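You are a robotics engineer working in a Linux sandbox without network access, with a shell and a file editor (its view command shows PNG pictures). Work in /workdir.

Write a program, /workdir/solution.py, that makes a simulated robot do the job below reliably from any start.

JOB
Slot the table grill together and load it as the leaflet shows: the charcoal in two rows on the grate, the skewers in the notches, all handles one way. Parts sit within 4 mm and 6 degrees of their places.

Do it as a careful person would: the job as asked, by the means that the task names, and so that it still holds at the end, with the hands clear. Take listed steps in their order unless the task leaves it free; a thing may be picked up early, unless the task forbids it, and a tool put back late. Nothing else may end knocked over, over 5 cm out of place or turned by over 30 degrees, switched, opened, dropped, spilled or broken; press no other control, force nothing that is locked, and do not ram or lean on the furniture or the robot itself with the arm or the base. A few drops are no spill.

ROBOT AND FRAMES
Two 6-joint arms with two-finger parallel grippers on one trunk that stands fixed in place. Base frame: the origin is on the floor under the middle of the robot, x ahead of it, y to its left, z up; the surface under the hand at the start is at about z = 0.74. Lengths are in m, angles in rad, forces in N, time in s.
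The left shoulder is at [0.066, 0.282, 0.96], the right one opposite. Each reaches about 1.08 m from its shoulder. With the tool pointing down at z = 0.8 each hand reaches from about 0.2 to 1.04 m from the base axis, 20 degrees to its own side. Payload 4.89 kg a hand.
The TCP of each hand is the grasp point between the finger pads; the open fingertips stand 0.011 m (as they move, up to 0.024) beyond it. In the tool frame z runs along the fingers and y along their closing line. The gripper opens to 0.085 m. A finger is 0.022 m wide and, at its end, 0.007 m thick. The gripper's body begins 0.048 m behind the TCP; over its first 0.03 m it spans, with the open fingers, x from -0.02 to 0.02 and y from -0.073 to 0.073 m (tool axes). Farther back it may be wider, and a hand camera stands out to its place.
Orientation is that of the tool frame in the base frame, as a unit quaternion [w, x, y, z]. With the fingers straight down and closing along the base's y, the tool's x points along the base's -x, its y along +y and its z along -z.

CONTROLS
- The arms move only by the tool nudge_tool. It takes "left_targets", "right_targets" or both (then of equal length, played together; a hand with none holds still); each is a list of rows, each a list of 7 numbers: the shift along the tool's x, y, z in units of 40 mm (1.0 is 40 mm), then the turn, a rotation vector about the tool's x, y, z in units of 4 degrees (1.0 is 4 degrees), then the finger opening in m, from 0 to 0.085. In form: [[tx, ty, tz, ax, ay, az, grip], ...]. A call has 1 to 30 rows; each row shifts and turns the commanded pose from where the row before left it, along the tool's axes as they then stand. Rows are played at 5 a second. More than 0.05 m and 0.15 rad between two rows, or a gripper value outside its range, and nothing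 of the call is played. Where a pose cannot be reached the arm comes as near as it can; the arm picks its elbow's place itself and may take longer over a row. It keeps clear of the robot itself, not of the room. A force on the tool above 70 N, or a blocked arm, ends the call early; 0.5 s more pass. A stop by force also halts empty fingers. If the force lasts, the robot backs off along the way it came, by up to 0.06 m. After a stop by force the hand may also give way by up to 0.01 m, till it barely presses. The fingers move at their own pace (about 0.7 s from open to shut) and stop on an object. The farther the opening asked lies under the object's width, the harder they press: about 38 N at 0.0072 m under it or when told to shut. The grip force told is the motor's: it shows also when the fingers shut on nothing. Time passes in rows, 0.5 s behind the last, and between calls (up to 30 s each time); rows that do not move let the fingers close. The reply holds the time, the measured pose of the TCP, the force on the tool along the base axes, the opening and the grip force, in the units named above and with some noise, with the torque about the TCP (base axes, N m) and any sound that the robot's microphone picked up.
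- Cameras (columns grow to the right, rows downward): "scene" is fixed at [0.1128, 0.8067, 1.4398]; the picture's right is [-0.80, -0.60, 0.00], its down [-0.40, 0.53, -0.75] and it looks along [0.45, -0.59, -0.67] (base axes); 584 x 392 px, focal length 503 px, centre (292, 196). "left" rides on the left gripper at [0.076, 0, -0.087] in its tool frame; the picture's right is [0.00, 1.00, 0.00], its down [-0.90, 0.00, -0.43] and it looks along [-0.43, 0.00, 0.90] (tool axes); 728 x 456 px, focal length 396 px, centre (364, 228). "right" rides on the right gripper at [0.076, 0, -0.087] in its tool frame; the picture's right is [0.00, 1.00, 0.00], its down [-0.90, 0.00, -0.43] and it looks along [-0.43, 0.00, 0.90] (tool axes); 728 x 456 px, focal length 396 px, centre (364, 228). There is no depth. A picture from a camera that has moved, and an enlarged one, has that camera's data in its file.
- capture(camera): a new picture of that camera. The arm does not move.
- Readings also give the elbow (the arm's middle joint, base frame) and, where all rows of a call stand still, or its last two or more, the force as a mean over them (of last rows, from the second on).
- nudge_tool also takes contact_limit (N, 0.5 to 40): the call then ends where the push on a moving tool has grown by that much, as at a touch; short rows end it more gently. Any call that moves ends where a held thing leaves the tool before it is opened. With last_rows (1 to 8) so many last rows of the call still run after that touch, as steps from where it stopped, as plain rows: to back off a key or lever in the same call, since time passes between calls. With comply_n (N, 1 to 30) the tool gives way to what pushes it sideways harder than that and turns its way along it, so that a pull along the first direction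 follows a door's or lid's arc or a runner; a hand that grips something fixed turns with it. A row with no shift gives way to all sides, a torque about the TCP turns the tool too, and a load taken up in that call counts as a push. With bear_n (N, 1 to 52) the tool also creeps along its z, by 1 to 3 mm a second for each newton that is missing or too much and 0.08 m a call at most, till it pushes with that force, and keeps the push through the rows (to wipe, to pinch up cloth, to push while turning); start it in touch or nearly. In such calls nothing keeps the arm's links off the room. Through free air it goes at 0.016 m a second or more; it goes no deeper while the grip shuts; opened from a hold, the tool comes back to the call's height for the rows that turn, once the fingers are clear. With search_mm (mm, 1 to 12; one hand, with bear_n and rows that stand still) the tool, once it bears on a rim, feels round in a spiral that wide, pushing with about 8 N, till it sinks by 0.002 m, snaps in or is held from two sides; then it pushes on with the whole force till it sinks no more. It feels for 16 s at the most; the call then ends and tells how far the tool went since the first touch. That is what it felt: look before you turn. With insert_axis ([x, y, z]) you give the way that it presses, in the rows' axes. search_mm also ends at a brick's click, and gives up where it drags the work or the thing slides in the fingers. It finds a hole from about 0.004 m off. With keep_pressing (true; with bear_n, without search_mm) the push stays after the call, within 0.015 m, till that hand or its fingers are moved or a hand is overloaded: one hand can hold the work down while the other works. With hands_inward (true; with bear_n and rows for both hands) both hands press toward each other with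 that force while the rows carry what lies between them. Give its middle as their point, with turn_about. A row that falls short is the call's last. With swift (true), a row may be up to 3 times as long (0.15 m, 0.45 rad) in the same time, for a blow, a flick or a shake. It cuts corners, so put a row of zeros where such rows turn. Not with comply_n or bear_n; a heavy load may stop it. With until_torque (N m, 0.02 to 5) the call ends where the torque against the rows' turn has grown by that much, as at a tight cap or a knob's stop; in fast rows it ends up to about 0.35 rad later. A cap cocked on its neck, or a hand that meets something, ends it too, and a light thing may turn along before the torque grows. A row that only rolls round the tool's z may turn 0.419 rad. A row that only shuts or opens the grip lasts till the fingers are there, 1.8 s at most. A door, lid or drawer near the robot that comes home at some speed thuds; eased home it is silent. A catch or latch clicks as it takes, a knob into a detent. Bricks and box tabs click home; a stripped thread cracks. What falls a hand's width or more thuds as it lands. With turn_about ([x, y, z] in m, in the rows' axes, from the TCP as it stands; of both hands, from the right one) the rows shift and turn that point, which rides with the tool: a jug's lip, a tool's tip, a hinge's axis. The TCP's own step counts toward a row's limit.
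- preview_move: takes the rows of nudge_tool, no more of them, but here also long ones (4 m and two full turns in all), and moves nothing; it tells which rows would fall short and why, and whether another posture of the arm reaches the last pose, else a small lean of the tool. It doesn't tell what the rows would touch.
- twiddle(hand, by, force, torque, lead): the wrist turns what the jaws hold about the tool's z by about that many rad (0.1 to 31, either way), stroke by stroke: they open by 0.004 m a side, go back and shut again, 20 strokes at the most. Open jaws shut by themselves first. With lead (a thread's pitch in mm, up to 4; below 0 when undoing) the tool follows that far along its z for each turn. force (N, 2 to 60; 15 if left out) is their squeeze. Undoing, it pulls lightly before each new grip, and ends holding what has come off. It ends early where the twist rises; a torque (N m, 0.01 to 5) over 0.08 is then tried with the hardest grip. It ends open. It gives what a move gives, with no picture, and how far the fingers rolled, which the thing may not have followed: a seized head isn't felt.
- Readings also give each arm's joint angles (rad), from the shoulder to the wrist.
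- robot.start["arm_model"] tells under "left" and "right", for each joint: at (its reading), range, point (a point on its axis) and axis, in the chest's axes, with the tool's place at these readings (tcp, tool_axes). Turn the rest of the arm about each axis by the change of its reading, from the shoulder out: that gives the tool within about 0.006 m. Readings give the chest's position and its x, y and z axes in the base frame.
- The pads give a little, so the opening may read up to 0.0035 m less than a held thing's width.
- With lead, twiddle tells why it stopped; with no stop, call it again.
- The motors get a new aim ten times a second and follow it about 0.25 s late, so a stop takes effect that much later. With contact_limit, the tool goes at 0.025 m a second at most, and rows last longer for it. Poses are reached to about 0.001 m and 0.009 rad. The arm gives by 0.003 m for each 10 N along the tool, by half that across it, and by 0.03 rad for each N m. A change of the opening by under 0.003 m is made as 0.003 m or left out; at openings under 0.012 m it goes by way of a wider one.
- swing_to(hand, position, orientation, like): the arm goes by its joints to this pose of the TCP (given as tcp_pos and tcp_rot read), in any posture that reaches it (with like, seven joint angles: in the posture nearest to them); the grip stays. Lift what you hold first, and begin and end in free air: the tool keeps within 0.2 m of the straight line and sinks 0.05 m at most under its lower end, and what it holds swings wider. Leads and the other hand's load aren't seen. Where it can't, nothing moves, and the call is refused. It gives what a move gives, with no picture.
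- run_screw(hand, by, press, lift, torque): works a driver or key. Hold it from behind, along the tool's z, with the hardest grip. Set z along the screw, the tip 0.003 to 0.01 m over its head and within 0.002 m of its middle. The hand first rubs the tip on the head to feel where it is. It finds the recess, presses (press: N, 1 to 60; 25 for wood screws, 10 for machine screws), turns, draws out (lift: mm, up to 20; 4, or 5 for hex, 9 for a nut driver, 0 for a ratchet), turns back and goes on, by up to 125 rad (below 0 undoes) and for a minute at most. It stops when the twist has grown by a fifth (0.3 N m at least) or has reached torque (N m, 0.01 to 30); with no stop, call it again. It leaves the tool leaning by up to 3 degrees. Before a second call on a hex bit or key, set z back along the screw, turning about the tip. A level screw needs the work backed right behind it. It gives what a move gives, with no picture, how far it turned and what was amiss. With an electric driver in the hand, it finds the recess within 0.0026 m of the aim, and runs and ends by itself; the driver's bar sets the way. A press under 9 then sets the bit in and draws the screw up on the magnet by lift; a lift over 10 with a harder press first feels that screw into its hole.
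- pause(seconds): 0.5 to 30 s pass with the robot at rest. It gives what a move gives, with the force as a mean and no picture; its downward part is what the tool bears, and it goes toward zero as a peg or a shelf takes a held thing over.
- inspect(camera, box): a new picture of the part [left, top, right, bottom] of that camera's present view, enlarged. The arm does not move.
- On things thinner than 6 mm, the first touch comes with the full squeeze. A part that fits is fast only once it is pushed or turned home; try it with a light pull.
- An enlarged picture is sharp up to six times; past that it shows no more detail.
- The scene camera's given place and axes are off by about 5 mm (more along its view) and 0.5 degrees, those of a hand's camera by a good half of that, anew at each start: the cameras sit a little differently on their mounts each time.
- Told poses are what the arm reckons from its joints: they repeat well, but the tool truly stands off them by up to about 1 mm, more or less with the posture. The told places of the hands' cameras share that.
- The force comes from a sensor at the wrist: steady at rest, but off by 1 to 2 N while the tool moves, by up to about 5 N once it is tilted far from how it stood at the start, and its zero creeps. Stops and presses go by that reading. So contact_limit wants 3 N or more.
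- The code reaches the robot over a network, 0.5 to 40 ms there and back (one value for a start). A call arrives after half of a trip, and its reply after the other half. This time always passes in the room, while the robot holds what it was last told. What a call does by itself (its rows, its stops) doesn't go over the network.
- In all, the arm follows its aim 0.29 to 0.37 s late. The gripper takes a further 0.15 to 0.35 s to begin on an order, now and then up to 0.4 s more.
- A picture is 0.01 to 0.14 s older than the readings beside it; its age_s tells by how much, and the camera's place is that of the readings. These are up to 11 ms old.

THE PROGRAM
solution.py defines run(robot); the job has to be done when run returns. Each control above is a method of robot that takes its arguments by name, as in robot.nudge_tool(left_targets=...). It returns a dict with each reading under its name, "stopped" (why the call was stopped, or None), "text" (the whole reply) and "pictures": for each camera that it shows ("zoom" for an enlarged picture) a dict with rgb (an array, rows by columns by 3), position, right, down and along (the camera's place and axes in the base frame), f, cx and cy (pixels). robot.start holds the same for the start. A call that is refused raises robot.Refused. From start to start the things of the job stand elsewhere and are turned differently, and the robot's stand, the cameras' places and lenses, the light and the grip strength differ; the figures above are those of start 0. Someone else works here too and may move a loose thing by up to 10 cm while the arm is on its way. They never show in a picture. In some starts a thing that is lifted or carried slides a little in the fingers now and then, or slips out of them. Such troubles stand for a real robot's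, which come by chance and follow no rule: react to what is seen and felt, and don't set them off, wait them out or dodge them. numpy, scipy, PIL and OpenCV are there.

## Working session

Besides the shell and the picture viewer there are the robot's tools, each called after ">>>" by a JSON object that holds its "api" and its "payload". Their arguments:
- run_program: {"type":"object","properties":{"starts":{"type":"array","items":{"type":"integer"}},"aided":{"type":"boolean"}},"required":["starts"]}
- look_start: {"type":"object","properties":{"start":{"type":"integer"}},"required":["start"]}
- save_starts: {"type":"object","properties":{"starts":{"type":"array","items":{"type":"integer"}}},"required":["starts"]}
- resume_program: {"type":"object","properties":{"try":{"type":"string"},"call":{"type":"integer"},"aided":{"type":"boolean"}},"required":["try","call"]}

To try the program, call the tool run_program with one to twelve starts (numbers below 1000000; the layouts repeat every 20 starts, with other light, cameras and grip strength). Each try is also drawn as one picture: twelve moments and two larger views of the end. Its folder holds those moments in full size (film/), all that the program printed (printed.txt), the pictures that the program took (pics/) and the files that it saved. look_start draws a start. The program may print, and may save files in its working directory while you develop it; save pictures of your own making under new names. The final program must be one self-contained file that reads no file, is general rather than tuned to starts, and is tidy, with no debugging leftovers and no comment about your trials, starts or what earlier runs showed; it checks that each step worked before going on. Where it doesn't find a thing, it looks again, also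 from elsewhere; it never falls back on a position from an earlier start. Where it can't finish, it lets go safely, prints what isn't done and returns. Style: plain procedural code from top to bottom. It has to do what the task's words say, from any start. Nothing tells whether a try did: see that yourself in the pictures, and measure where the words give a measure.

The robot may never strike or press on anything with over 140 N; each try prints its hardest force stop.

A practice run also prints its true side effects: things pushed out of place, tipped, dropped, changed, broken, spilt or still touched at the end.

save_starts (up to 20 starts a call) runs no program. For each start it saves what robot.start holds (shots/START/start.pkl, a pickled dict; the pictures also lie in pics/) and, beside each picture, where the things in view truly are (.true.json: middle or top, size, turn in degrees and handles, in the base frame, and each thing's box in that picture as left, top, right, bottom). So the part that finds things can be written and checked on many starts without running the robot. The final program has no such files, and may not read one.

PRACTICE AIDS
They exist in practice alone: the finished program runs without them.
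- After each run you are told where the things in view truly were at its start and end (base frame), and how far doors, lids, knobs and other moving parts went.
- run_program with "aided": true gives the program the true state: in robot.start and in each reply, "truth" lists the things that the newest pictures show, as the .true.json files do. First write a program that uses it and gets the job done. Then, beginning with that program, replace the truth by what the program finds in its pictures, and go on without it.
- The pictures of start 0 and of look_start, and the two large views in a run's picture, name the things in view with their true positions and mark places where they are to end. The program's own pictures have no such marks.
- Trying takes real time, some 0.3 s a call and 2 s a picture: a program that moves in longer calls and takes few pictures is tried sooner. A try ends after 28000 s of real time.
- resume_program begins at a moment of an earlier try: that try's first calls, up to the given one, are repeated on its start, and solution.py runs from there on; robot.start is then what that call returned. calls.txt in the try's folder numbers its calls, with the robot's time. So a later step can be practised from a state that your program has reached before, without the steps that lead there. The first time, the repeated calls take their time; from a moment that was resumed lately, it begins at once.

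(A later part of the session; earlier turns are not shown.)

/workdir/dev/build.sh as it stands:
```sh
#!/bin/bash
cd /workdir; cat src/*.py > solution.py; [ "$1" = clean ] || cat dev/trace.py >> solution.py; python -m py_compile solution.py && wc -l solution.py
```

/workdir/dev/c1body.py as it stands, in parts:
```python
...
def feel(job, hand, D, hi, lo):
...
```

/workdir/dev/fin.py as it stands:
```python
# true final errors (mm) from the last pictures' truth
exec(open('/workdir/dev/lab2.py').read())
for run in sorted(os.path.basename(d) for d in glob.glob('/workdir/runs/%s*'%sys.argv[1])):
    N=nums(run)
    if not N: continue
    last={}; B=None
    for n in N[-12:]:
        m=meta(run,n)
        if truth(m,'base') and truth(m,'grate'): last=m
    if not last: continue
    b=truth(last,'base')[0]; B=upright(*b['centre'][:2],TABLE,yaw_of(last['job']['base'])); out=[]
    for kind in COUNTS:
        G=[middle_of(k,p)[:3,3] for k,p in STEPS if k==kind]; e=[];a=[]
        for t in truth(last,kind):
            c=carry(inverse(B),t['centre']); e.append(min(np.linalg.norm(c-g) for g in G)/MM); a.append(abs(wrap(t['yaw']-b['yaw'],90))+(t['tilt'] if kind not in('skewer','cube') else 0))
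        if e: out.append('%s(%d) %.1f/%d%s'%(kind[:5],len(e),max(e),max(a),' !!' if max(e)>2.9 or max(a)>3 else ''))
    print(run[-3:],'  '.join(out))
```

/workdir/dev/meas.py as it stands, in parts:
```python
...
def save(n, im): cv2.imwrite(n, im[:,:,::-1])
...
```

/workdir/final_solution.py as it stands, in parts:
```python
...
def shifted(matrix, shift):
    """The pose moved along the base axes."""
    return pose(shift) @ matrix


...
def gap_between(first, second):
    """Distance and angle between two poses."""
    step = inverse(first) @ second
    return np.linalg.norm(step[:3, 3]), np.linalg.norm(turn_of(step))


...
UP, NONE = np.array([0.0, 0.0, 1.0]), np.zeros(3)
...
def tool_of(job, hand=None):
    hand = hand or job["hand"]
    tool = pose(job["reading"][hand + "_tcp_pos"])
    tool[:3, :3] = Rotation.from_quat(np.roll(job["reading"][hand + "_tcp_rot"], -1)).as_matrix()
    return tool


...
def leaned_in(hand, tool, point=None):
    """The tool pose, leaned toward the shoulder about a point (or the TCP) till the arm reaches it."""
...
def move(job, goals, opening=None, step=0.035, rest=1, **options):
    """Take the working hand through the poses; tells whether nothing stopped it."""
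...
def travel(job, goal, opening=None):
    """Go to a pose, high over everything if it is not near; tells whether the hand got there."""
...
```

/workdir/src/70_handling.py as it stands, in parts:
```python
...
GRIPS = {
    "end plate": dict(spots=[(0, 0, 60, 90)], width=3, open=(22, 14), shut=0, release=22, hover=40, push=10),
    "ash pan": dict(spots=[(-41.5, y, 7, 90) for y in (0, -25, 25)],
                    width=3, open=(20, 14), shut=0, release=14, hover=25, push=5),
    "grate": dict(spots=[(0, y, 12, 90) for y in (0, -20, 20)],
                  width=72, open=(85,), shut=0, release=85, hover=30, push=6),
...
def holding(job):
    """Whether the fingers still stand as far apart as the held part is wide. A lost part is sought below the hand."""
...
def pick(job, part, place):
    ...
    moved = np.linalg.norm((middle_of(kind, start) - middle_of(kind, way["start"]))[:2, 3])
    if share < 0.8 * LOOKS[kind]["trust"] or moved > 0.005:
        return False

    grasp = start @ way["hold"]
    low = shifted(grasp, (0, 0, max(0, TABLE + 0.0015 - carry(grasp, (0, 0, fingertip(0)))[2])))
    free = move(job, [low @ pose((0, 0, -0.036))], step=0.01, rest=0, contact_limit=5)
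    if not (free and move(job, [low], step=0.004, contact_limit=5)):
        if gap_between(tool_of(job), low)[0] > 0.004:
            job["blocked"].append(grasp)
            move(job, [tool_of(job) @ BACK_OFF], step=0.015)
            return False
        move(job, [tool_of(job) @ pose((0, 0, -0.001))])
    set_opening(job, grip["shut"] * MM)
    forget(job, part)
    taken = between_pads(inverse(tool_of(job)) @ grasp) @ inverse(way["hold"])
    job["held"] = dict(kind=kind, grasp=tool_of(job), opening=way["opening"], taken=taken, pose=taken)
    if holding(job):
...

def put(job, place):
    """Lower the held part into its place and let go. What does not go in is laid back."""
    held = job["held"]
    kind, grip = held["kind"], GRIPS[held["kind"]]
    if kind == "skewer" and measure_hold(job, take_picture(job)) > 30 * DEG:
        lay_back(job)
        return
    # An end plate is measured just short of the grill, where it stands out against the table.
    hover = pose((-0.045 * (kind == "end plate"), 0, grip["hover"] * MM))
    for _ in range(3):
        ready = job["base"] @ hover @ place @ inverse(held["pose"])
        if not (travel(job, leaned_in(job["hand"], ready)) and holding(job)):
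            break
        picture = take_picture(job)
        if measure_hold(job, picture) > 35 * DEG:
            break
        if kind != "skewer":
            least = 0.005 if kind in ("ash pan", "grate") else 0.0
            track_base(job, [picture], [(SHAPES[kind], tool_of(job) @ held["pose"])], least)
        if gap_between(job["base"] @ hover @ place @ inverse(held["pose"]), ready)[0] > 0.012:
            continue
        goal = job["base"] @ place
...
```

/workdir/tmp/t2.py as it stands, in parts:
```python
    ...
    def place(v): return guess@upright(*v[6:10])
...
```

```bash
cd /workdir && python - <<'E'
p='src/70_handling.py'; s=open(p).read()
old="""        if gap_between(tool_of(job), low)[0] > 0.004:
"""
new="""        # Where something stays in the fingers' way, a shallower grip has to do.
        if gap_between(tool_of(job), low)[0] > min(0.004 + 0.002 * len(job["blocked"]), 0.008):
"""
assert s.count(old)==1; open(p,'w').write(s.replace(old,new))
E
dev/build.sh && mkdir -p snap/030 && cp src/*.py snap/030/
```

```text
1377 solution.py
```

>>> {"api": "run_program", "payload": {"starts": [415,435,455,475,416,417,419,414], "aided": true}}

```text
start 415: the program ran to its end; ended at 866 s after 472 calls; force stops 0; side effects: none; picture: runs/030_start415/film.png
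truly, at the start (base frame, m): grill base middle [0.619, 0.022, 0.753], turned -93.0 degrees; green end plate middle [0.648, 0.335, 0.794], turned -90.0 degrees; notched side plate middle [0.716, 0.335, 0.789], turned -90.0 degrees; green end plate middle [0.614, 0.335, 0.794], turned -90.0 degrees; notched side plate middle [0.682, 0.335, 0.789], turned -90.0 degrees; ash pan middle [0.547, 0.335, 0.758], turned -90.0 degrees; fire grate middle [0.418, 0.248, 0.767], turned 81.0 degrees; charcoal cube middle [0.369, -0.064, 0.752], turned 90.0 degrees; charcoal cube middle [0.424, 0.058, 0.756], turned -88.0 degrees; charcoal cube middle [0.424, 0.002, 0.756], turned -92.0 degrees; charcoal cube middle [0.424, -0.054, 0.756], turned -85.0 degrees; charcoal cube middle [0.448, 0.111, 0.756], turned 94.0 degrees; charcoal cube middle [0.474, 0.058, 0.756], turned -93.0 degrees; charcoal cube middle [0.474, 0.002, 0.756], turned -86.0 degrees; charcoal cube middle [0.47, -0.043, 0.756], turned 83.0 degrees; beef skewer middle [0.565, -0.165, 0.76], turned -90.0 degrees
truly, at the end (base frame, m): grill base middle [0.619, 0.022, 0.753], turned -93.0 degrees; green end plate middle [0.614, -0.09, 0.792], turned -3.0 degrees; notched side plate middle [0.669, 0.019, 0.807], turned 87.0 degrees; green end plate middle [0.624, 0.133, 0.792], turned -3.0 degrees; notched side plate middle [0.57, 0.024, 0.807], turned 87.0 degrees; ash pan middle [0.618, 0.021, 0.76], turned 87.0 degrees; fire grate middle [0.62, 0.021, 0.777], turned 88.0 degrees; charcoal cube middle [0.636, -0.001, 0.788], turned 87.0 degrees; charcoal cube middle [0.634, -0.044, 0.788], turned -3.0 degrees; charcoal cube middle [0.599, -0.042, 0.788], turned -93.0 degrees; charcoal cube middle [0.638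, 0.042, 0.788], turned -93.0 degrees; charcoal cube middle [0.641, 0.085, 0.788], turned 178.0 degrees; charcoal cube middle [0.605, 0.086, 0.788], turned -92.0 degrees; charcoal cube middle [0.602, 0.043, 0.788], turned -93.0 degrees; charcoal cube middle [0.601, 0.0, 0.788], turned -3.0 degrees; beef skewer middle [0.595, 0.041, 0.835], turned -93.0 degrees
The grill is put together and loaded.

start 435: the program ran to its end; ended at 852 s after 472 calls; force stops 0; side effects: none; picture: runs/030_start435/film.png
truly, at the start (base frame, m): grill base middle [0.619, 0.022, 0.753], turned -93.0 degrees; green end plate middle [0.648, 0.335, 0.794], turned -90.0 degrees; notched side plate middle [0.716, 0.335, 0.789], turned -90.0 degrees; green end plate middle [0.614, 0.335, 0.794], turned -90.0 degrees; notched side plate middle [0.682, 0.335, 0.789], turned -90.0 degrees; ash pan middle [0.547, 0.335, 0.758], turned -90.0 degrees; fire grate middle [0.418, 0.248, 0.767], turned 81.0 degrees; charcoal cube middle [0.369, -0.064, 0.752], turned 90.0 degrees; charcoal cube middle [0.424, 0.058, 0.756], turned -88.0 degrees; charcoal cube middle [0.424, 0.002, 0.756], turned -92.0 degrees; charcoal cube middle [0.424, -0.054, 0.756], turned -85.0 degrees; charcoal cube middle [0.448, 0.111, 0.756], turned 94.0 degrees; charcoal cube middle [0.474, 0.058, 0.756], turned -93.0 degrees; charcoal cube middle [0.474, 0.002, 0.756], turned -86.0 degrees; charcoal cube middle [0.47, -0.043, 0.756], turned 83.0 degrees; beef skewer middle [0.566, -0.165, 0.76], turned -90.0 degrees
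truly, at the end (base frame, m): grill base middle [0.619, 0.022, 0.753], turned -93.0 degrees; green end plate middle [0.613, -0.09, 0.792], turned 177.0 degrees; notched side plate middle [0.669, 0.019, 0.807], turned -93.0 degrees; green end plate middle [0.626, 0.133, 0.792], turned 177.0 degrees; notched side plate middle [0.569, 0.025, 0.807], turned -93.0 degrees; ash pan middle [0.618, 0.021, 0.76], turned 87.0 degrees; fire grate middle [0.619, 0.022, 0.777], turned 87.0 degrees; charcoal cube middle [0.598, -0.042, 0.788], turned 87.0 degrees; charcoal cube middle [0.641, 0.084, 0.788], turned -3.0 degrees; charcoal cube middle [0.605, 0.088, 0.788], turned -92.0 degrees; charcoal cube middle [0.638, 0.043, 0.788], turned -93.0 degrees; charcoal cube middle [0.635, -0.001, 0.788], turned 87.0 degrees; charcoal cube middle [0.634, -0.044, 0.788], turned -4.0 degrees; charcoal cube middle [0.6, 0.001, 0.788], turned -3.0 degrees; charcoal cube middle [0.602, 0.045, 0.788], turned 87.0 degrees; beef skewer middle [0.599, 0.113, 0.835], turned -93.0 degrees
The grill is put together and loaded.

start 455: the program ran to its end; ended at 872 s after 491 calls; force stops 0; side effects: none; picture: runs/030_start455/film.png
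truly, at the start (base frame, m): grill base middle [0.619, 0.022, 0.753], turned -93.0 degrees; green end plate middle [0.648, 0.335, 0.794], turned -90.0 degrees; notched side plate middle [0.716, 0.335, 0.789], turned -90.0 degrees; green end plate middle [0.614, 0.335, 0.794], turned -90.0 degrees; notched side plate middle [0.682, 0.335, 0.789], turned -90.0 degrees; ash pan middle [0.547, 0.335, 0.758], turned -90.0 degrees; fire grate middle [0.418, 0.248, 0.767], turned 81.0 degrees; charcoal cube middle [0.369, -0.064, 0.752], turned 90.0 degrees; charcoal cube middle [0.424, 0.058, 0.756], turned -88.0 degrees; charcoal cube middle [0.424, 0.002, 0.756], turned -92.0 degrees; charcoal cube middle [0.424, -0.054, 0.756], turned -85.0 degrees; charcoal cube middle [0.448, 0.111, 0.756], turned 94.0 degrees; charcoal cube middle [0.474, 0.058, 0.756], turned -93.0 degrees; charcoal cube middle [0.474, 0.002, 0.756], turned -86.0 degrees; charcoal cube middle [0.47, -0.043, 0.756], turned 83.0 degrees; beef skewer middle [0.566, -0.165, 0.76], turned -90.0 degrees
truly, at the end (base frame, m): grill base middle [0.619, 0.022, 0.753], turned -93.0 degrees; green end plate middle [0.625, 0.134, 0.792], turned -3.0 degrees; notched side plate middle [0.669, 0.019, 0.807], turned 87.0 degrees; green end plate middle [0.614, -0.09, 0.792], turned 177.0 degrees; notched side plate middle [0.569, 0.025, 0.807], turned 87.0 degrees; ash pan middle [0.618, 0.022, 0.76], turned 87.0 degrees; fire grate middle [0.619, 0.022, 0.777], turned 88.0 degrees; charcoal cube middle [0.598, -0.041, 0.788], turned 87.0 degrees; charcoal cube middle [0.604, 0.088, 0.788], turned -93.0 degrees; charcoal cube middle [0.636, 0.0, 0.788], turned -93.0 degrees; charcoal cube middle [0.638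, 0.043, 0.788], turned -93.0 degrees; charcoal cube middle [0.634, -0.043, 0.788], turned 177.0 degrees; charcoal cube middle [0.64, 0.085, 0.788], turned -3.0 degrees; charcoal cube middle [0.6, 0.002, 0.788], turned -2.0 degrees; charcoal cube middle [0.602, 0.045, 0.788], turned 87.0 degrees; beef skewer middle [0.599, 0.113, 0.835], turned -93.0 degrees
The grill is put together and loaded.

start 475: the program ran to its end; ended at 858 s after 469 calls; force stops 0; side effects: none; picture: runs/030_start475/film.png
truly, at the start (base frame, m): grill base middle [0.619, 0.022, 0.753], turned -93.0 degrees; green end plate middle [0.648, 0.335, 0.794], turned -90.0 degrees; notched side plate middle [0.716, 0.335, 0.789], turned -90.0 degrees; green end plate middle [0.614, 0.335, 0.794], turned -90.0 degrees; notched side plate middle [0.682, 0.335, 0.789], turned -90.0 degrees; ash pan middle [0.547, 0.335, 0.758], turned -90.0 degrees; fire grate middle [0.418, 0.248, 0.767], turned 81.0 degrees; charcoal cube middle [0.369, -0.064, 0.752], turned 90.0 degrees; charcoal cube middle [0.424, 0.058, 0.756], turned -88.0 degrees; charcoal cube middle [0.424, 0.002, 0.756], turned -92.0 degrees; charcoal cube middle [0.424, -0.054, 0.756], turned -85.0 degrees; charcoal cube middle [0.448, 0.111, 0.756], turned 94.0 degrees; charcoal cube middle [0.474, 0.058, 0.756], turned -93.0 degrees; charcoal cube middle [0.474, 0.002, 0.756], turned -86.0 degrees; charcoal cube middle [0.47, -0.043, 0.756], turned 83.0 degrees; beef skewer middle [0.566, -0.165, 0.76], turned -90.0 degrees
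truly, at the end (base frame, m): grill base middle [0.619, 0.022, 0.753], turned -93.0 degrees; green end plate middle [0.624, 0.134, 0.792], turned -3.0 degrees; notched side plate middle [0.668, 0.019, 0.807], turned 87.0 degrees; green end plate middle [0.613, -0.09, 0.792], turned -3.0 degrees; notched side plate middle [0.568, 0.024, 0.807], turned -93.0 degrees; ash pan middle [0.619, 0.022, 0.76], turned 87.0 degrees; fire grate middle [0.62, 0.022, 0.777], turned 87.0 degrees; charcoal cube middle [0.637, 0.041, 0.788], turned 87.0 degrees; charcoal cube middle [0.641, 0.085, 0.788], turned -3.0 degrees; charcoal cube middle [0.605, 0.087, 0.788], turned -93.0 degrees; charcoal cube middle [0.599, -0.041, 0.788], turned -93.0 degrees; charcoal cube middle [0.636, -0.001, 0.788], turned 87.0 degrees; charcoal cube middle [0.633, -0.044, 0.788], turned -3.0 degrees; charcoal cube middle [0.602, 0.044, 0.788], turned -93.0 degrees; charcoal cube middle [0.6, 0.001, 0.788], turned -4.0 degrees; beef skewer middle [0.599, 0.113, 0.835], turned -93.0 degrees
The grill is put together and loaded.

start 416: the program ran to its end; ended at 982 s after 545 calls; force stops 0; side effects: none; picture: runs/030_start416/film.png
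truly, at the start (base frame, m): grill base middle [0.606, -0.029, 0.753], turned -91.0 degrees; green end plate middle [0.648, 0.285, 0.794], turned -90.0 degrees; notched side plate middle [0.716, 0.285, 0.789], turned -90.0 degrees; green end plate middle [0.614, 0.285, 0.794], turned -90.0 degrees; notched side plate middle [0.682, 0.285, 0.789], turned -90.0 degrees; ash pan middle [0.547, 0.285, 0.758], turned -90.0 degrees; fire grate middle [0.444, 0.285, 0.771], turned -90.0 degrees; charcoal cube middle [0.424, 0.064, 0.756], turned -95.0 degrees; charcoal cube middle [0.424, 0.008, 0.756], turned -88.0 degrees; charcoal cube middle [0.424, -0.048, 0.756], turned -92.0 degrees; charcoal cube middle [0.377, -0.061, 0.752], turned -17.0 degrees; charcoal cube middle [0.783, 0.203, 0.752], turned -12.0 degrees; charcoal cube middle [0.474, 0.008, 0.756], turned -93.0 degrees; charcoal cube middle [0.474, -0.048, 0.756], turned -86.0 degrees; charcoal cube middle [0.73, -0.015, 0.752], turned -119.0 degrees; beef skewer middle [0.545, -0.217, 0.76], turned -90.0 degrees
truly, at the end (base frame, m): grill base middle [0.606, -0.029, 0.753], turned -91.0 degrees; green end plate middle [0.605, -0.141, 0.792], turned -1.0 degrees; notched side plate middle [0.557, -0.028, 0.807], turned 89.0 degrees; green end plate middle [0.608, 0.083, 0.792], turned -1.0 degrees; notched side plate middle [0.656, -0.029, 0.807], turned 89.0 degrees; ash pan middle [0.607, -0.029, 0.76], turned -91.0 degrees; fire grate middle [0.607, -0.028, 0.777], turned 89.0 degrees; charcoal cube middle [0.625, -0.006, 0.788], turned -91.0 degrees; charcoal cube middle [0.626, 0.036, 0.788], turned 0.0 degrees; charcoal cube middle [0.624, -0.093, 0.788], turned -1.0 degrees; charcoal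 cube middle [0.588, -0.007, 0.788], turned -1.0 degrees; charcoal cube middle [0.588, -0.092, 0.788], turned -1.0 degrees; charcoal cube middle [0.624, -0.05, 0.788], turned -91.0 degrees; charcoal cube middle [0.589, 0.036, 0.788], turned -91.0 degrees; charcoal cube middle [0.589, -0.05, 0.788], turned -91.0 degrees; beef skewer middle [0.582, 0.062, 0.835], turned -91.0 degrees
The grill is put together and loaded.

start 417: the program ran to its end; ended at 878 s after 475 calls; force stops 0; side effects: none; picture: runs/030_start417/film.png
truly, at the start (base frame, m): grill base middle [0.719, 0.039, 0.753], turned -88.0 degrees; green end plate middle [0.748, 0.335, 0.794], turned -90.0 degrees; notched side plate middle [0.816, 0.335, 0.789], turned -90.0 degrees; green end plate middle [0.714, 0.335, 0.794], turned -90.0 degrees; notched side plate middle [0.782, 0.335, 0.789], turned -90.0 degrees; ash pan middle [0.647, 0.335, 0.758], turned -90.0 degrees; fire grate middle [0.544, 0.335, 0.771], turned -90.0 degrees; charcoal cube middle [0.47, 0.03, 0.752], turned -176.0 degrees; charcoal cube middle [0.524, 0.058, 0.756], turned -88.0 degrees; charcoal cube middle [0.524, 0.002, 0.756], turned -92.0 degrees; charcoal cube middle [0.524, -0.054, 0.756], turned -85.0 degrees; charcoal cube middle [0.475, -0.024, 0.752], turned 30.0 degrees; charcoal cube middle [0.574, 0.058, 0.756], turned -93.0 degrees; charcoal cube middle [0.574, 0.002, 0.756], turned -86.0 degrees; charcoal cube middle [0.479, -0.231, 0.752], turned -15.0 degrees; beef skewer middle [0.683, -0.153, 0.76], turned -91.0 degrees
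truly, at the end (base frame, m): grill base middle [0.719, 0.039, 0.753], turned -88.0 degrees; green end plate middle [0.724, -0.073, 0.792], turned 3.0 degrees; notched side plate middle [0.769, 0.041, 0.807], turned 92.0 degrees; green end plate middle [0.714, 0.15, 0.792], turned 3.0 degrees; notched side plate middle [0.669, 0.036, 0.807], turned 92.0 degrees; ash pan middle [0.719, 0.039, 0.76], turned -88.0 degrees; fire grate middle [0.719, 0.039, 0.777], turned 93.0 degrees; charcoal cube middle [0.74, -0.025, 0.788], turned 91.0 degrees; charcoal cube middle [0.737, 0.061, 0.788], turned -88.0 degrees; charcoal cube middle [0.735, 0.104, 0.788], turned -177.0 degrees; charcoal cube middle [0.705, -0.026, 0.788], turned -88.0 degrees; charcoal cube middle [0.699, 0.103, 0.788], turned 3.0 degrees; charcoal cube middle [0.702, 0.016, 0.788], turned -88.0 degrees; charcoal cube middle [0.738, 0.018, 0.788], turned -87.0 degrees; charcoal cube middle [0.7, 0.059, 0.788], turned 3.0 degrees; beef skewer middle [0.696, -0.016, 0.835], turned -88.0 degrees
The grill is put together and loaded.

start 419: the program ran to its end; ended at 850 s after 470 calls; force stops 0; side effects: none; picture: runs/030_start419/film.png
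truly, at the start (base frame, m): grill base middle [0.751, 0.087, 0.753], turned -92.0 degrees; green end plate middle [0.798, 0.385, 0.794], turned -90.0 degrees; notched side plate middle [0.866, 0.385, 0.789], turned -90.0 degrees; green end plate middle [0.764, 0.385, 0.794], turned -90.0 degrees; notched side plate middle [0.832, 0.385, 0.789], turned -90.0 degrees; ash pan middle [0.697, 0.385, 0.758], turned -90.0 degrees; fire grate middle [0.596, 0.408, 0.771], turned -93.0 degrees; charcoal cube middle [0.525, 0.213, 0.752], turned 47.0 degrees; charcoal cube middle [0.574, 0.108, 0.756], turned -88.0 degrees; charcoal cube middle [0.574, 0.052, 0.756], turned -92.0 degrees; charcoal cube middle [0.635, -0.005, 0.756], turned 113.0 degrees; charcoal cube middle [0.569, -0.018, 0.756], turned 7.0 degrees; charcoal cube middle [0.624, 0.108, 0.756], turned -93.0 degrees; charcoal cube middle [0.624, 0.052, 0.756], turned -86.0 degrees; charcoal cube middle [0.874, 0.145, 0.752], turned 168.0 degrees; beef skewer middle [0.72, -0.101, 0.76], turned -89.0 degrees
truly, at the end (base frame, m): grill base middle [0.751, 0.087, 0.753], turned -92.0 degrees; green end plate middle [0.755, 0.199, 0.792], turned -2.0 degrees; notched side plate middle [0.7, 0.09, 0.807], turned 88.0 degrees; green end plate middle [0.746, -0.025, 0.792], turned -2.0 degrees; notched side plate middle [0.801, 0.085, 0.807], turned 88.0 degrees; ash pan middle [0.751, 0.088, 0.76], turned 88.0 degrees; fire grate middle [0.751, 0.087, 0.777], turned -92.0 degrees; charcoal cube middle [0.734, 0.11, 0.788], turned 88.0 degrees; charcoal cube middle [0.767, 0.022, 0.788], turned -3.0 degrees; charcoal cube middle [0.731, 0.024, 0.788], turned -92.0 degrees; charcoal cube middle [0.732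, 0.066, 0.788], turned 88.0 degrees; charcoal cube middle [0.767, 0.066, 0.788], turned -2.0 degrees; charcoal cube middle [0.772, 0.152, 0.788], turned -1.0 degrees; charcoal cube middle [0.769, 0.109, 0.788], turned -92.0 degrees; charcoal cube middle [0.736, 0.152, 0.788], turned 178.0 degrees; beef skewer middle [0.729, 0.142, 0.835], turned -92.0 degrees
The grill is put together and loaded.

start 414: the program ran to its end; ended at 877 s after 487 calls; force stops 0; side effects: none; picture: runs/030_start414/film.png
truly, at the start (base frame, m): grill base middle [0.602, -0.027, 0.753], turned -87.0 degrees; green end plate middle [0.648, 0.285, 0.794], turned -90.0 degrees; notched side plate middle [0.716, 0.285, 0.789], turned -90.0 degrees; green end plate middle [0.614, 0.285, 0.794], turned -90.0 degrees; notched side plate middle [0.682, 0.285, 0.789], turned -90.0 degrees; ash pan middle [0.547, 0.285, 0.758], turned -90.0 degrees; fire grate middle [0.444, 0.285, 0.771], turned -90.0 degrees; charcoal cube middle [0.424, 0.064, 0.756], turned -95.0 degrees; charcoal cube middle [0.424, 0.008, 0.756], turned -88.0 degrees; charcoal cube middle [0.424, -0.048, 0.756], turned -92.0 degrees; charcoal cube middle [0.447, -0.096, 0.756], turned 35.0 degrees; charcoal cube middle [0.377, 0.088, 0.752], turned -179.0 degrees; charcoal cube middle [0.474, 0.008, 0.756], turned -93.0 degrees; charcoal cube middle [0.474, -0.048, 0.756], turned -86.0 degrees; charcoal cube middle [0.421, 0.114, 0.752], turned -176.0 degrees; beef skewer middle [0.565, -0.215, 0.76], turned -90.0 degrees
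truly, at the end (base frame, m): grill base middle [0.602, -0.027, 0.753], turned -87.0 degrees; green end plate middle [0.596, 0.085, 0.792], turned 3.0 degrees; notched side plate middle [0.652, -0.024, 0.807], turned -87.0 degrees; green end plate middle [0.608, -0.139, 0.792], turned 3.0 degrees; notched side plate middle [0.552, -0.029, 0.807], turned -87.0 degrees; ash pan middle [0.602, -0.026, 0.76], turned 93.0 degrees; fire grate middle [0.602, -0.027, 0.777], turned -87.0 degrees; charcoal cube middle [0.584, -0.049, 0.788], turned -87.0 degrees; charcoal cube middle [0.618, -0.004, 0.788], turned -86.0 degrees; charcoal cube middle [0.621, -0.048, 0.788], turned -177.0 degrees; charcoal cube middle [0.58, 0.036, 0.788], turned 3.0 degrees; charcoal cube middle [0.624, -0.089, 0.788], turned 93.0 degrees; charcoal cube middle [0.587, -0.091, 0.788], turned -87.0 degrees; charcoal cube middle [0.617, 0.04, 0.788], turned -177.0 degrees; charcoal cube middle [0.583, -0.007, 0.788], turned -177.0 degrees; beef skewer middle [0.573, 0.062, 0.835], turned -87.0 degrees
The grill is put together and loaded.
```

```bash
cd /workdir && python dev/fin.py 030; for s in 415 435 455 475; do echo == $s; tail -10 runs/030_start$s/log.txt | grep -E "stop|pick|seated|LOST" | tail -5 | cut -c1-150; done; for s in 455 416 417 419 414; do echo == $s; grep -E "FAILED|LOST|NOT SEATED|AUDIT|SEARCH|MISSING|LAID|TEXT|left the" runs/030_start$s/log.txt | cut -c1-150; done
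```

```text
414 end p(2) 0.9/0  ash p(1) 1.0/0  grate(1) 0.0/0  cube(8) 2.0/1  side (2) 1.1/0  skewe(1) 0.7/0
415 end p(2) 1.1/0  ash p(1) 1.4/0  grate(1) 1.4/1  cube(8) 1.8/1  side (2) 1.1/0  skewe(1) 0.9/0
416 end p(2) 1.1/0  ash p(1) 1.0/0  grate(1) 1.4/0  cube(8) 1.9/1  side (2) 1.3/0  skewe(1) 1.1/0
417 end p(2) 1.0/1  ash p(1) 0.0/0  grate(1) 0.0/1  cube(8) 1.2/1  side (2) 0.9/0  skewe(1) 1.5/0
419 end p(2) 1.3/0  ash p(1) 1.0/0  grate(1) 0.0/0  cube(8) 1.7/1  side (2) 1.7/0  skewe(1) 0.3/0
435 end p(2) 1.6/0  ash p(1) 1.4/0  grate(1) 0.0/0  cube(8) 1.6/1  side (2) 0.7/0  skewe(1) 0.6/0
455 end p(2) 0.8/0  ash p(1) 1.0/0  grate(1) 0.0/1  cube(8) 1.0/1  side (2) 0.7/0  skewe(1) 0.5/0
475 end p(2) 1.0/0  ash p(1) 0.0/0  grate(1) 1.0/0  cube(8) 1.9/1  side (2) 1.3/0  skewe(1) 0.8/0
== 415
 820 p134   pick FAILED right cost 1.6 [406 -307 765.3 y89.3 t3.2] hold [-98 0 15.0 y-0.0 t0.0] open 24 w 23.5 
 836 p137       stop: row 11 (right hand): the force on the tool change [ 405.8 -298.4  770.3] [0.5 0.7 0.5] lim 5
 845 p137   pick ok right cost 3.1 [406 -297 767.8 y89.0 t1.8] hold [-90 0 15.0 y-0.0 t0.0] open 18 w 13.2 err ?
 852 p139       stop: row 6 (right hand): the force on the tool changed [524.3 -64.2 855. ] [0.3 0.2 0.5] lim 4
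 861 p141 seated skewer 0.72 [ 0.4 -0.2 -1.4] [-0.  -0.1 -0.1] err ?
== 435
 803 p134       stop: row 10 (right hand): the force on the tool change [ 406.1 -307.   774.2] [-1.1  0.6  2.9] lim 5
 807 p134   pick FAILED right cost 1.6 [406 -308 765.5 y89.1 t4.0] hold [-98 0 15.0 y-0.0 t0.0] open 24 w 24.5 
 822 p137       stop: row 10 (right hand): the force on the tool change [ 406.1 -297.6  770.3] [-0.1  0.2  0.7] lim 5
 832 p137   pick ok right cost 3.1 [406 -297 767.3 y88.5 t0.3] hold [-90 0 15.0 y-0.0 t0.0] open 18 w 13.2 err ?
 847 p141 seated skewer 0.79 [ 0.3 -1.  -0.3] [-0.   0.2 -0.3] err ?
== 455
 824 p138       stop: row 10 (right hand): the force on the tool change [ 405.9 -305.7  775.2] [0.1 0.4 1.2] lim 5
 828 p138   pick FAILED right cost 1.6 [406 -305 765.7 y88.3 t1.0] hold [-98 0 15.0 y-0.0 t0.0] open 24 w 24.0 
 843 p141       stop: row 11 (right hand): the force on the tool change [ 406.3 -297.3  770.3] [-0.7  0.9  0.4] lim 5
 852 p141   pick ok right cost 3.1 [406 -298 766.3 y88.9 t1.8] hold [-90 0 15.0 y-0.0 t0.0] open 18 w 13.2 err ?
 867 p145 seated skewer 0.78 [-0.1  0.2 -0.8] [ 0.  -0.1  0.2] err ?
== 475
 813 p134 seated skewer 0.76 [ 0.2  0.1 -1.3] [ 0.   0.4 -0.4] err ?
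 827 p137       stop: row 10 (right hand): the force on the tool change [ 404.7 -304.4  770. ] [-1.1  0.7  1.6] lim 5
 837 p137   pick ok right cost 1.6 [406 -305 765.9 y88.0 t1.0] hold [-98 0 15.0 y-0.0 t0.0] open 24 w 13.3 err ?
 853 p141 seated skewer 0.76 [-0.2 -0.2 -1.3] [-0.  -0.3  0.1] err ?
== 455
 123 p028       stop: row 3 (left hand): the held thing left the tool;  [613.  334.3 875.5] [-0.7  0.5 -1. ] lim None
 124 p028   LOST end plate [613 335 791.6 y179.8 t0.1] from [613 335 751.2 y179.8 t0.2] w 0.0
 127 p028   pick FAILED left cost 1.6 [613 335 834.9 y-90.0 t0.2] hold [-0 -0 84.0 y90.0 t0.0] open 22 w 22.0 
 353 p060   LOST cube [422 58 744.0 y2.6 t0.1] from [422 58 744.0 y2.6 t0.1] w 0.0
 356 p060   pick FAILED left cost 0.1 [422 58 780.9 y2.1 t0.0] hold [-0 0 37.0 y-0.0 t0.0] open 40 w 40.0 
 828 p138   pick FAILED right cost 1.6 [406 -305 765.7 y88.3 t1.0] hold [-98 0 15.0 y-0.0 t0.0] open 24 w 24.0 
== 416
 235 p041   LAID BACK
 242 p043 NOT SEATED ash pan nothing there
 245 p044   look left ash pan MISSING [547 285 748.0 y-179.7 t0.5]
 258 p046   pick FAILED left cost 3.1 [588 325 778.8 y-89.6 t0.1] hold [-42 -0 31.0 y90.0 t0.0] open 20 w 20.5 
 571 p094   SEARCH cube 0 []
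 610 p110   SEARCH cube 1 [('[377 -61 742.0 y-16.3 t0.0]', 0.93)]
== 417
 271 p048   pick FAILED left cost 4.6 [524 58 780.4 y2.0 t0.0] hold [0 0 37.0 y-90.0 t0.0] open 40 w 40.0 
 276 p049   look left cube MISSING [524 58 743.4 y92.0 t0.0]
 831 p136   look right skewer MISSING [705 -212 755.6 y-0.7 t0.8]
== 419
 563 p092   look left side plate MISSING [663 364 751.5 y-0.1 t2.8]
 570 p095   SEARCH side plate 0 [('[866 385 751.5 y-0.0 t0.3]', 0.77)]
== 414
 156 p034   SEARCH end plate 0 [('[649 285 751.3 y0.1 t0.5]', 0.83)]
 346 p061   pick FAILED left cost 0.1 [425 -48 779.9 y-2.0 t0.0] hold [-0 0 37.0 y-0.0 t0.0] open 40 w 41.0 
 349 p062   look left cube MISSING [425 -48 742.9 y-92.0 t0.0]
 752 p126       stop: row 5 (right hand): the held thing left the tool; [ 491.8 -303.4  918.4] [-0.2  0.3 -0.2] lim None
 753 p126   LOST skewer [589 -304 902.2 y-0.1 t0.7] from [590 -304 758.7 y-0.1 t0.8] w 7.0
 756 p126   pick FAILED right cost 0.1 [492 -303 774.7 y0.1 t0.5] hold [-98 0 15.0 y-0.0 t0.0] open 24 w 24.2 
```

```bash
cd /workdir && awk '$1>=180 && $1<=300' runs/030_start416/log.txt | cut -c1-175; python - <<'E'
from PIL import Image, ImageDraw
import glob
fs=['runs/030_start416/p%03d.jpg'%n for n in range(38,50)]+sorted(glob.glob('runs/029_start416/pics/*.png'))[35:47]
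S=Image.new('RGB',(320*6,200*4))
for i,f in enumerate(fs):
    im=Image.open(f).convert('RGB').resize((320,200)); ImageDraw.Draw(im).text((5,5),f[5:8]+' '+f.split('/')[-1],fill='yellow'); S.paste(im,((i%6)*320,(i//6)*200))
S.save('/workdir/tmp/f416.png')
E
```

```text
 185 p036 seated end plate 0.84 [-1.  -0.3 -0.1] [ 0.4 -0.   0. ] err [-0.3  0.2 -0.6] ty0.4 tt0
 188 p037   look left ash pan 0.89 [547 285 747.9 y0.2 t0.1] err [-0.  -0.3 -0.1] ty0.2 tt0
 202 p038   pick ok left cost 3.1 [589 285 778.8 y-89.8 t0.1] hold [-42 -0 31.0 y90.0 t0.0] open 20 w 2.9 err [-0.1 -0.3 -0. ] ty0.3 tt0
 211 p039     hold [ 0. -0.  0.] [ 0. -0. -0.] err ?
 211 p039       stop: row 3 (left hand): the force on the tool changed  [565.8 -27.5 809.4] [-0.2  0.7  0.3] lim 5
 214 p040     hold [ 0. -0.  0.] [ 0. -0. -0.] err ?
 214 p040       stop: row 3 (left hand): the force on the tool changed  [565.7 -27.7 809.5] [-0.1  0.4  1. ] lim 5
 218 p041     hold [ 0. -0.  0.] [ 0. -0. -0.] err ?
 218 p041       stop: row 3 (left hand): the force on the tool changed  [565.6 -27.9 809.5] [0.6 0.  1.4] lim 5
 232 p041     release at [-64 312 9.3 y-178.9 t0.5] [-0.1  0.7  0.7]
 235 p041   LAID BACK
 242 p043 NOT SEATED ash pan nothing there
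 245 p044   look left ash pan MISSING [547 285 748.0 y-179.7 t0.5]
 247 p045   look left ash pan 0.88 [547 324 747.8 y-179.6 t0.1] err [-0.1 -0.7 -0.2] ty0.4 tt0
 254 p046       stop: row 8 (left hand): the force on the tool changed  [588.6 323.9 792.2] [ 0.2 -0.3  0.3] lim 5
 258 p046   pick FAILED left cost 3.1 [588 325 778.8 y-89.6 t0.1] hold [-42 -0 31.0 y90.0 t0.0] open 20 w 20.5 
 262 p047   look left ash pan 0.86 [547 324 747.6 y-179.5 t0.1] err [ 0.  -0.6 -0.4] ty0.5 tt0
 277 p048   pick ok left cost 3.1 [506 324 778.6 y90.5 t0.1] hold [-42 -0 31.0 y90.0 t0.0] open 14 w 2.9 err [ 1.1 -0.5 -0.9] ty0.4 tt0
 281 p049     hold [-0. -0. -0.] [-0. -0. -0.] err [ 0.1  0.3 -0. ] ty-0.3 tt1
 285 p049     release at [-0 -0 9.7 y0.2 t0.3] [-0.3  0.6  0.4]
 294 p051 seated ash pan 0.80 [ 0.  -1.8  0.7] [0.  0.  0.4] err [-0.8 -1.6  0.7] ty0.7 tt0
 298 p052   look left grate 0.89 [445 285 746.9 y0.2 t0.8] err [ 0.4 -0.3 -1.1] ty0.2 tt0
```

View /workdir/tmp/f416.png

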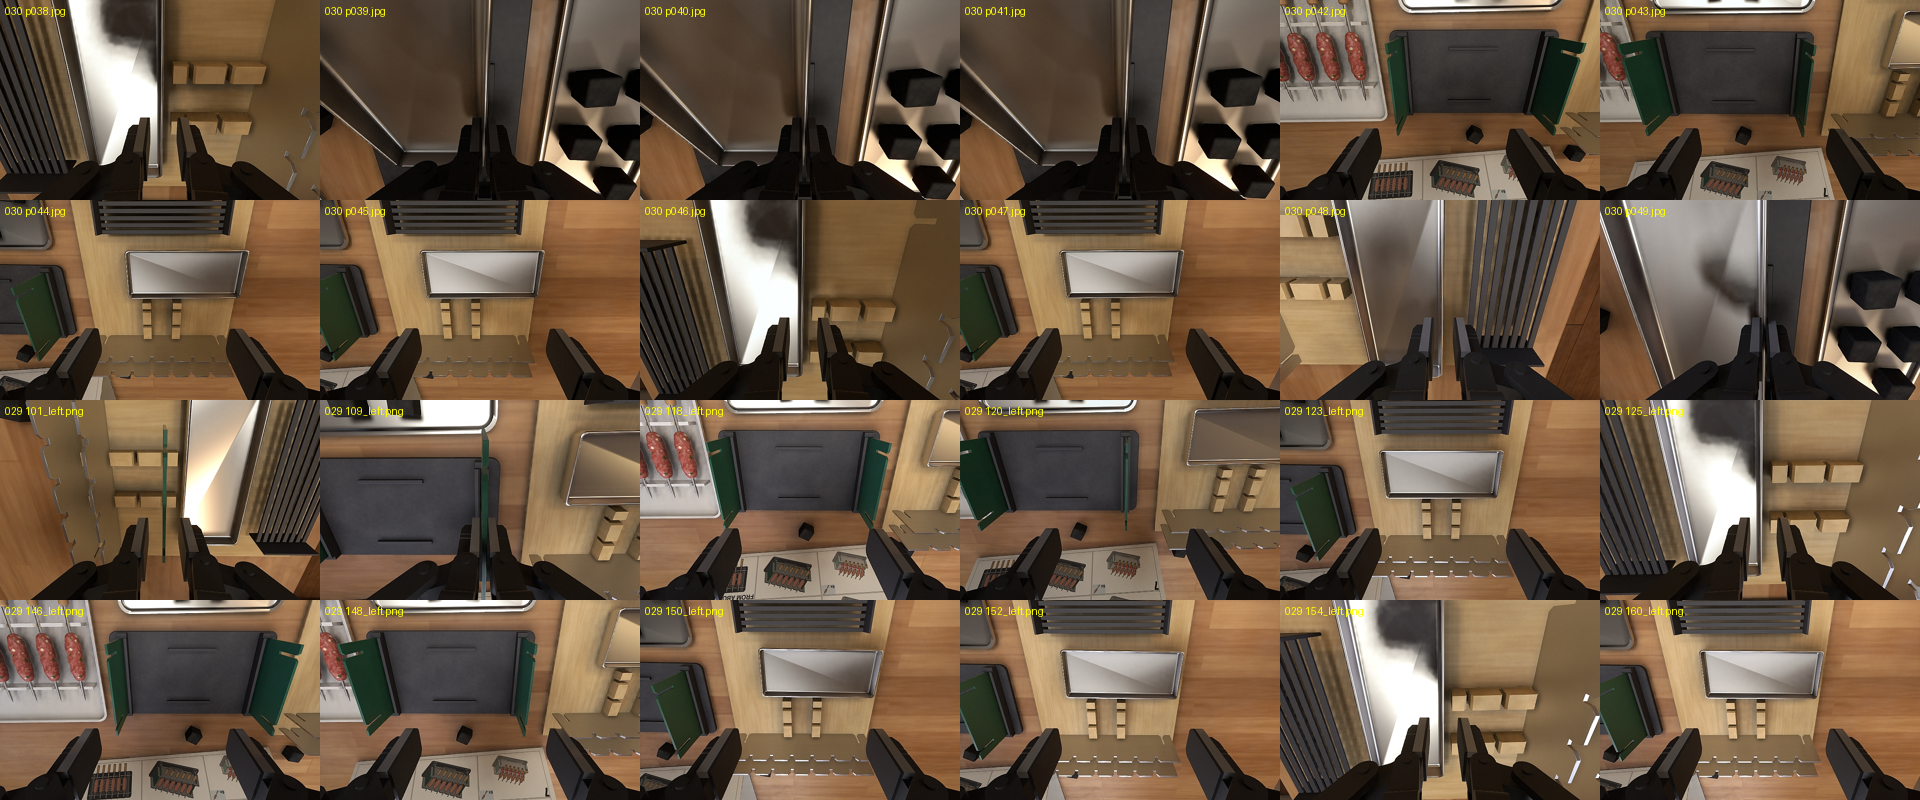

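```bash
cd /workdir && python - <<'E'
p='src/70_handling.py'; s=open(p).read()
old='''def put(job, place):
'''
new='''def come_over(job, ready):
    """Bring the held part over its place. The pan and the grate pass between the end plates by feel."""
    kind = job["held"]["kind"]
    if kind not in ("ash pan", "grate"):
        return travel(job, leaned_in(job["hand"], ready))
    return (travel(job, leaned_in(job["hand"], shifted(ready, 0.065 * UP))) and holding(job)
            and move(job, [ready], step=0.005, rest=2, contact_limit=GRIPS[kind]["push"]))


def put(job, place):
'''
assert s.count(old)==1; s=s.replace(old,new)
old='''        if not (travel(job, leaned_in(job["hand"], ready)) and holding(job)):
            break
        picture'''
new='''        if not (come_over(job, ready) and holding(job)):
            break
        picture'''
assert s.count(old)==1; s=s.replace(old,new)
open(p,'w').write(s)
E
dev/build.sh && mkdir -p snap/031 && cp src/*.py snap/031/
```

```text
1386 solution.py
```

>>> {"api": "run_program", "payload": {"starts": [416,411,405,436], "aided": true}}

```text
start 416: the program ran to its end; ended at 896 s after 504 calls; force stops 0; side effects: none; picture: runs/031_start416/film.png
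truly, at the start (base frame, m): grill base middle [0.606, -0.029, 0.753], turned -91.0 degrees; green end plate middle [0.648, 0.285, 0.794], turned -90.0 degrees; notched side plate middle [0.716, 0.285, 0.789], turned -90.0 degrees; green end plate middle [0.614, 0.285, 0.794], turned -90.0 degrees; notched side plate middle [0.682, 0.285, 0.789], turned -90.0 degrees; ash pan middle [0.547, 0.285, 0.758], turned -90.0 degrees; fire grate middle [0.444, 0.285, 0.771], turned -90.0 degrees; charcoal cube middle [0.424, 0.064, 0.756], turned -95.0 degrees; charcoal cube middle [0.424, 0.008, 0.756], turned -88.0 degrees; charcoal cube middle [0.424, -0.048, 0.756], turned -92.0 degrees; charcoal cube middle [0.377, -0.061, 0.752], turned -17.0 degrees; charcoal cube middle [0.783, 0.203, 0.752], turned -12.0 degrees; charcoal cube middle [0.474, 0.008, 0.756], turned -93.0 degrees; charcoal cube middle [0.474, -0.048, 0.756], turned -86.0 degrees; charcoal cube middle [0.73, -0.015, 0.752], turned -119.0 degrees; beef skewer middle [0.545, -0.217, 0.76], turned -90.0 degrees
truly, at the end (base frame, m): grill base middle [0.606, -0.029, 0.753], turned -91.0 degrees; green end plate middle [0.604, -0.141, 0.792], turned 179.0 degrees; notched side plate middle [0.657, -0.03, 0.807], turned -91.0 degrees; green end plate middle [0.608, 0.083, 0.792], turned 179.0 degrees; notched side plate middle [0.557, -0.028, 0.807], turned -91.0 degrees; ash pan middle [0.606, -0.028, 0.76], turned -91.0 degrees; fire grate middle [0.606, -0.029, 0.777], turned -90.0 degrees; charcoal cube middle [0.624, -0.05, 0.788], turned -91.0 degrees; charcoal cube middle [0.625, 0.035, 0.788], turned -1.0 degrees; charcoal cube middle [0.624, -0.094, 0.788], turned -1.0 degrees; charcoal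 cube middle [0.589, -0.008, 0.788], turned -1.0 degrees; charcoal cube middle [0.59, 0.036, 0.788], turned -1.0 degrees; charcoal cube middle [0.624, -0.007, 0.788], turned -91.0 degrees; charcoal cube middle [0.588, -0.092, 0.788], turned -91.0 degrees; charcoal cube middle [0.588, -0.049, 0.788], turned -90.0 degrees; beef skewer middle [0.583, 0.061, 0.835], turned -91.0 degrees
The grill is put together and loaded.

start 411: the program ran to its end; ended at 878 s after 475 calls; force stops 0; side effects: none; picture: runs/031_start411/film.png
truly, at the start (base frame, m): grill base middle [0.762, -0.033, 0.753], turned -89.0 degrees; green end plate middle [0.798, 0.285, 0.794], turned -90.0 degrees; notched side plate middle [0.866, 0.285, 0.789], turned -90.0 degrees; green end plate middle [0.764, 0.285, 0.794], turned -90.0 degrees; notched side plate middle [0.832, 0.285, 0.789], turned -90.0 degrees; ash pan middle [0.697, 0.285, 0.758], turned -90.0 degrees; fire grate middle [0.594, 0.285, 0.771], turned -90.0 degrees; charcoal cube middle [0.573, 0.118, 0.752], turned -177.0 degrees; charcoal cube middle [0.576, -0.002, 0.756], turned -85.0 degrees; charcoal cube middle [0.58, -0.058, 0.756], turned -89.0 degrees; charcoal cube middle [0.54, -0.187, 0.752], turned 140.0 degrees; charcoal cube middle [0.526, 0.129, 0.752], turned 177.0 degrees; charcoal cube middle [0.626, 0.001, 0.756], turned -90.0 degrees; charcoal cube middle [0.63, -0.055, 0.756], turned -83.0 degrees; charcoal cube middle [0.605, -0.099, 0.756], turned -15.0 degrees; beef skewer middle [0.715, -0.215, 0.76], turned -90.0 degrees
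truly, at the end (base frame, m): grill base middle [0.762, -0.033, 0.753], turned -89.0 degrees; green end plate middle [0.761, 0.079, 0.792], turned -179.0 degrees; notched side plate middle [0.712, -0.034, 0.807], turned 91.0 degrees; green end plate middle [0.762, -0.145, 0.792], turned -179.0 degrees; notched side plate middle [0.812, -0.033, 0.807], turned 91.0 degrees; ash pan middle [0.761, -0.034, 0.76], turned 91.0 degrees; fire grate middle [0.761, -0.033, 0.777], turned 91.0 degrees; charcoal cube middle [0.745, -0.097, 0.788], turned -179.0 degrees; charcoal cube middle [0.778, 0.032, 0.788], turned -180.0 degrees; charcoal cube middle [0.78, -0.097, 0.788], turned -180.0 degrees; charcoal cube middle [0.743, -0.011, 0.788], turned -180.0 degrees; charcoal cube middle [0.779, -0.01, 0.788], turned -180.0 degrees; charcoal cube middle [0.779, -0.055, 0.788], turned -89.0 degrees; charcoal cube middle [0.743, 0.03, 0.788], turned -89.0 degrees; charcoal cube middle [0.744, -0.054, 0.788], turned 1.0 degrees; beef skewer middle [0.736, 0.057, 0.835], turned -89.0 degrees
The grill is put together and loaded.

start 405: the program ran to its end; ended at 837 s after 472 calls; force stops 0; side effects: none; picture: runs/031_start405/film.png
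truly, at the start (base frame, m): grill base middle [0.765, 0.086, 0.753], turned -88.0 degrees; green end plate middle [0.798, 0.385, 0.794], turned -90.0 degrees; notched side plate middle [0.866, 0.385, 0.789], turned -90.0 degrees; green end plate middle [0.764, 0.385, 0.794], turned -90.0 degrees; notched side plate middle [0.832, 0.385, 0.789], turned -90.0 degrees; ash pan middle [0.697, 0.385, 0.758], turned -90.0 degrees; fire grate middle [0.594, 0.385, 0.771], turned -90.0 degrees; charcoal cube middle [0.569, -0.012, 0.756], turned 37.0 degrees; charcoal cube middle [0.576, 0.108, 0.756], turned -89.0 degrees; charcoal cube middle [0.575, 0.052, 0.756], turned -93.0 degrees; charcoal cube middle [0.525, 0.111, 0.752], turned -46.0 degrees; charcoal cube middle [0.527, 0.216, 0.752], turned 93.0 degrees; charcoal cube middle [0.626, 0.108, 0.756], turned -94.0 degrees; charcoal cube middle [0.625, 0.052, 0.756], turned -87.0 degrees; charcoal cube middle [0.625, -0.004, 0.756], turned -91.0 degrees; beef skewer middle [0.725, -0.115, 0.76], turned -93.0 degrees
truly, at the end (base frame, m): grill base middle [0.765, 0.086, 0.753], turned -88.0 degrees; green end plate middle [0.768, -0.026, 0.792], turned 2.0 degrees; notched side plate middle [0.714, 0.084, 0.807], turned 92.0 degrees; green end plate middle [0.761, 0.198, 0.792], turned 2.0 degrees; notched side plate middle [0.814, 0.087, 0.807], turned 92.0 degrees; ash pan middle [0.765, 0.087, 0.76], turned 92.0 degrees; fire grate middle [0.764, 0.085, 0.777], turned 92.0 degrees; charcoal cube middle [0.746, 0.107, 0.788], turned 2.0 degrees; charcoal cube middle [0.785, 0.022, 0.788], turned -178.0 degrees; charcoal cube middle [0.78, 0.15, 0.788], turned -178.0 degrees; charcoal cube middle [0.748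, 0.064, 0.788], turned -88.0 degrees; charcoal cube middle [0.782, 0.108, 0.788], turned 92.0 degrees; charcoal cube middle [0.748, 0.021, 0.788], turned -89.0 degrees; charcoal cube middle [0.784, 0.066, 0.788], turned -88.0 degrees; charcoal cube middle [0.744, 0.149, 0.788], turned -88.0 degrees; beef skewer middle [0.74, 0.067, 0.835], turned -88.0 degrees
The grill is put together and loaded.

start 436: the program ran to its end; ended at 891 s after 491 calls; force stops 0; side effects: none; picture: runs/031_start436/film.png
truly, at the start (base frame, m): grill base middle [0.606, -0.029, 0.753], turned -91.0 degrees; green end plate middle [0.648, 0.285, 0.794], turned -90.0 degrees; notched side plate middle [0.716, 0.285, 0.789], turned -90.0 degrees; green end plate middle [0.614, 0.285, 0.794], turned -90.0 degrees; notched side plate middle [0.682, 0.285, 0.789], turned -90.0 degrees; ash pan middle [0.547, 0.285, 0.758], turned -90.0 degrees; fire grate middle [0.444, 0.285, 0.771], turned -90.0 degrees; charcoal cube middle [0.424, 0.064, 0.756], turned -95.0 degrees; charcoal cube middle [0.424, 0.008, 0.756], turned -88.0 degrees; charcoal cube middle [0.424, -0.048, 0.756], turned -92.0 degrees; charcoal cube middle [0.377, -0.061, 0.752], turned -17.0 degrees; charcoal cube middle [0.783, 0.203, 0.752], turned -12.0 degrees; charcoal cube middle [0.474, 0.008, 0.756], turned -93.0 degrees; charcoal cube middle [0.474, -0.048, 0.756], turned -86.0 degrees; charcoal cube middle [0.73, -0.015, 0.752], turned -119.0 degrees; beef skewer middle [0.545, -0.217, 0.76], turned -90.0 degrees
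truly, at the end (base frame, m): grill base middle [0.606, -0.029, 0.753], turned -91.0 degrees; green end plate middle [0.607, 0.083, 0.792], turned -1.0 degrees; notched side plate middle [0.556, -0.028, 0.807], turned 89.0 degrees; green end plate middle [0.604, -0.141, 0.792], turned -1.0 degrees; notched side plate middle [0.656, -0.029, 0.807], turned 89.0 degrees; ash pan middle [0.606, -0.029, 0.76], turned 89.0 degrees; fire grate middle [0.606, -0.029, 0.777], turned 90.0 degrees; charcoal cube middle [0.622, -0.093, 0.788], turned -1.0 degrees; charcoal cube middle [0.625, 0.036, 0.788], turned 0.0 degrees; charcoal cube middle [0.624, -0.051, 0.788], turned -91.0 degrees; charcoal cube middle [0.588, -0.093, 0.788], turned -1.0 degrees; charcoal cube middle [0.588, -0.05, 0.788], turned 0.0 degrees; charcoal cube middle [0.589, 0.035, 0.788], turned -91.0 degrees; charcoal cube middle [0.624, -0.007, 0.788], turned -90.0 degrees; charcoal cube middle [0.589, -0.007, 0.788], turned -91.0 degrees; beef skewer middle [0.582, 0.062, 0.835], turned -91.0 degrees
The grill is put together and loaded.
```

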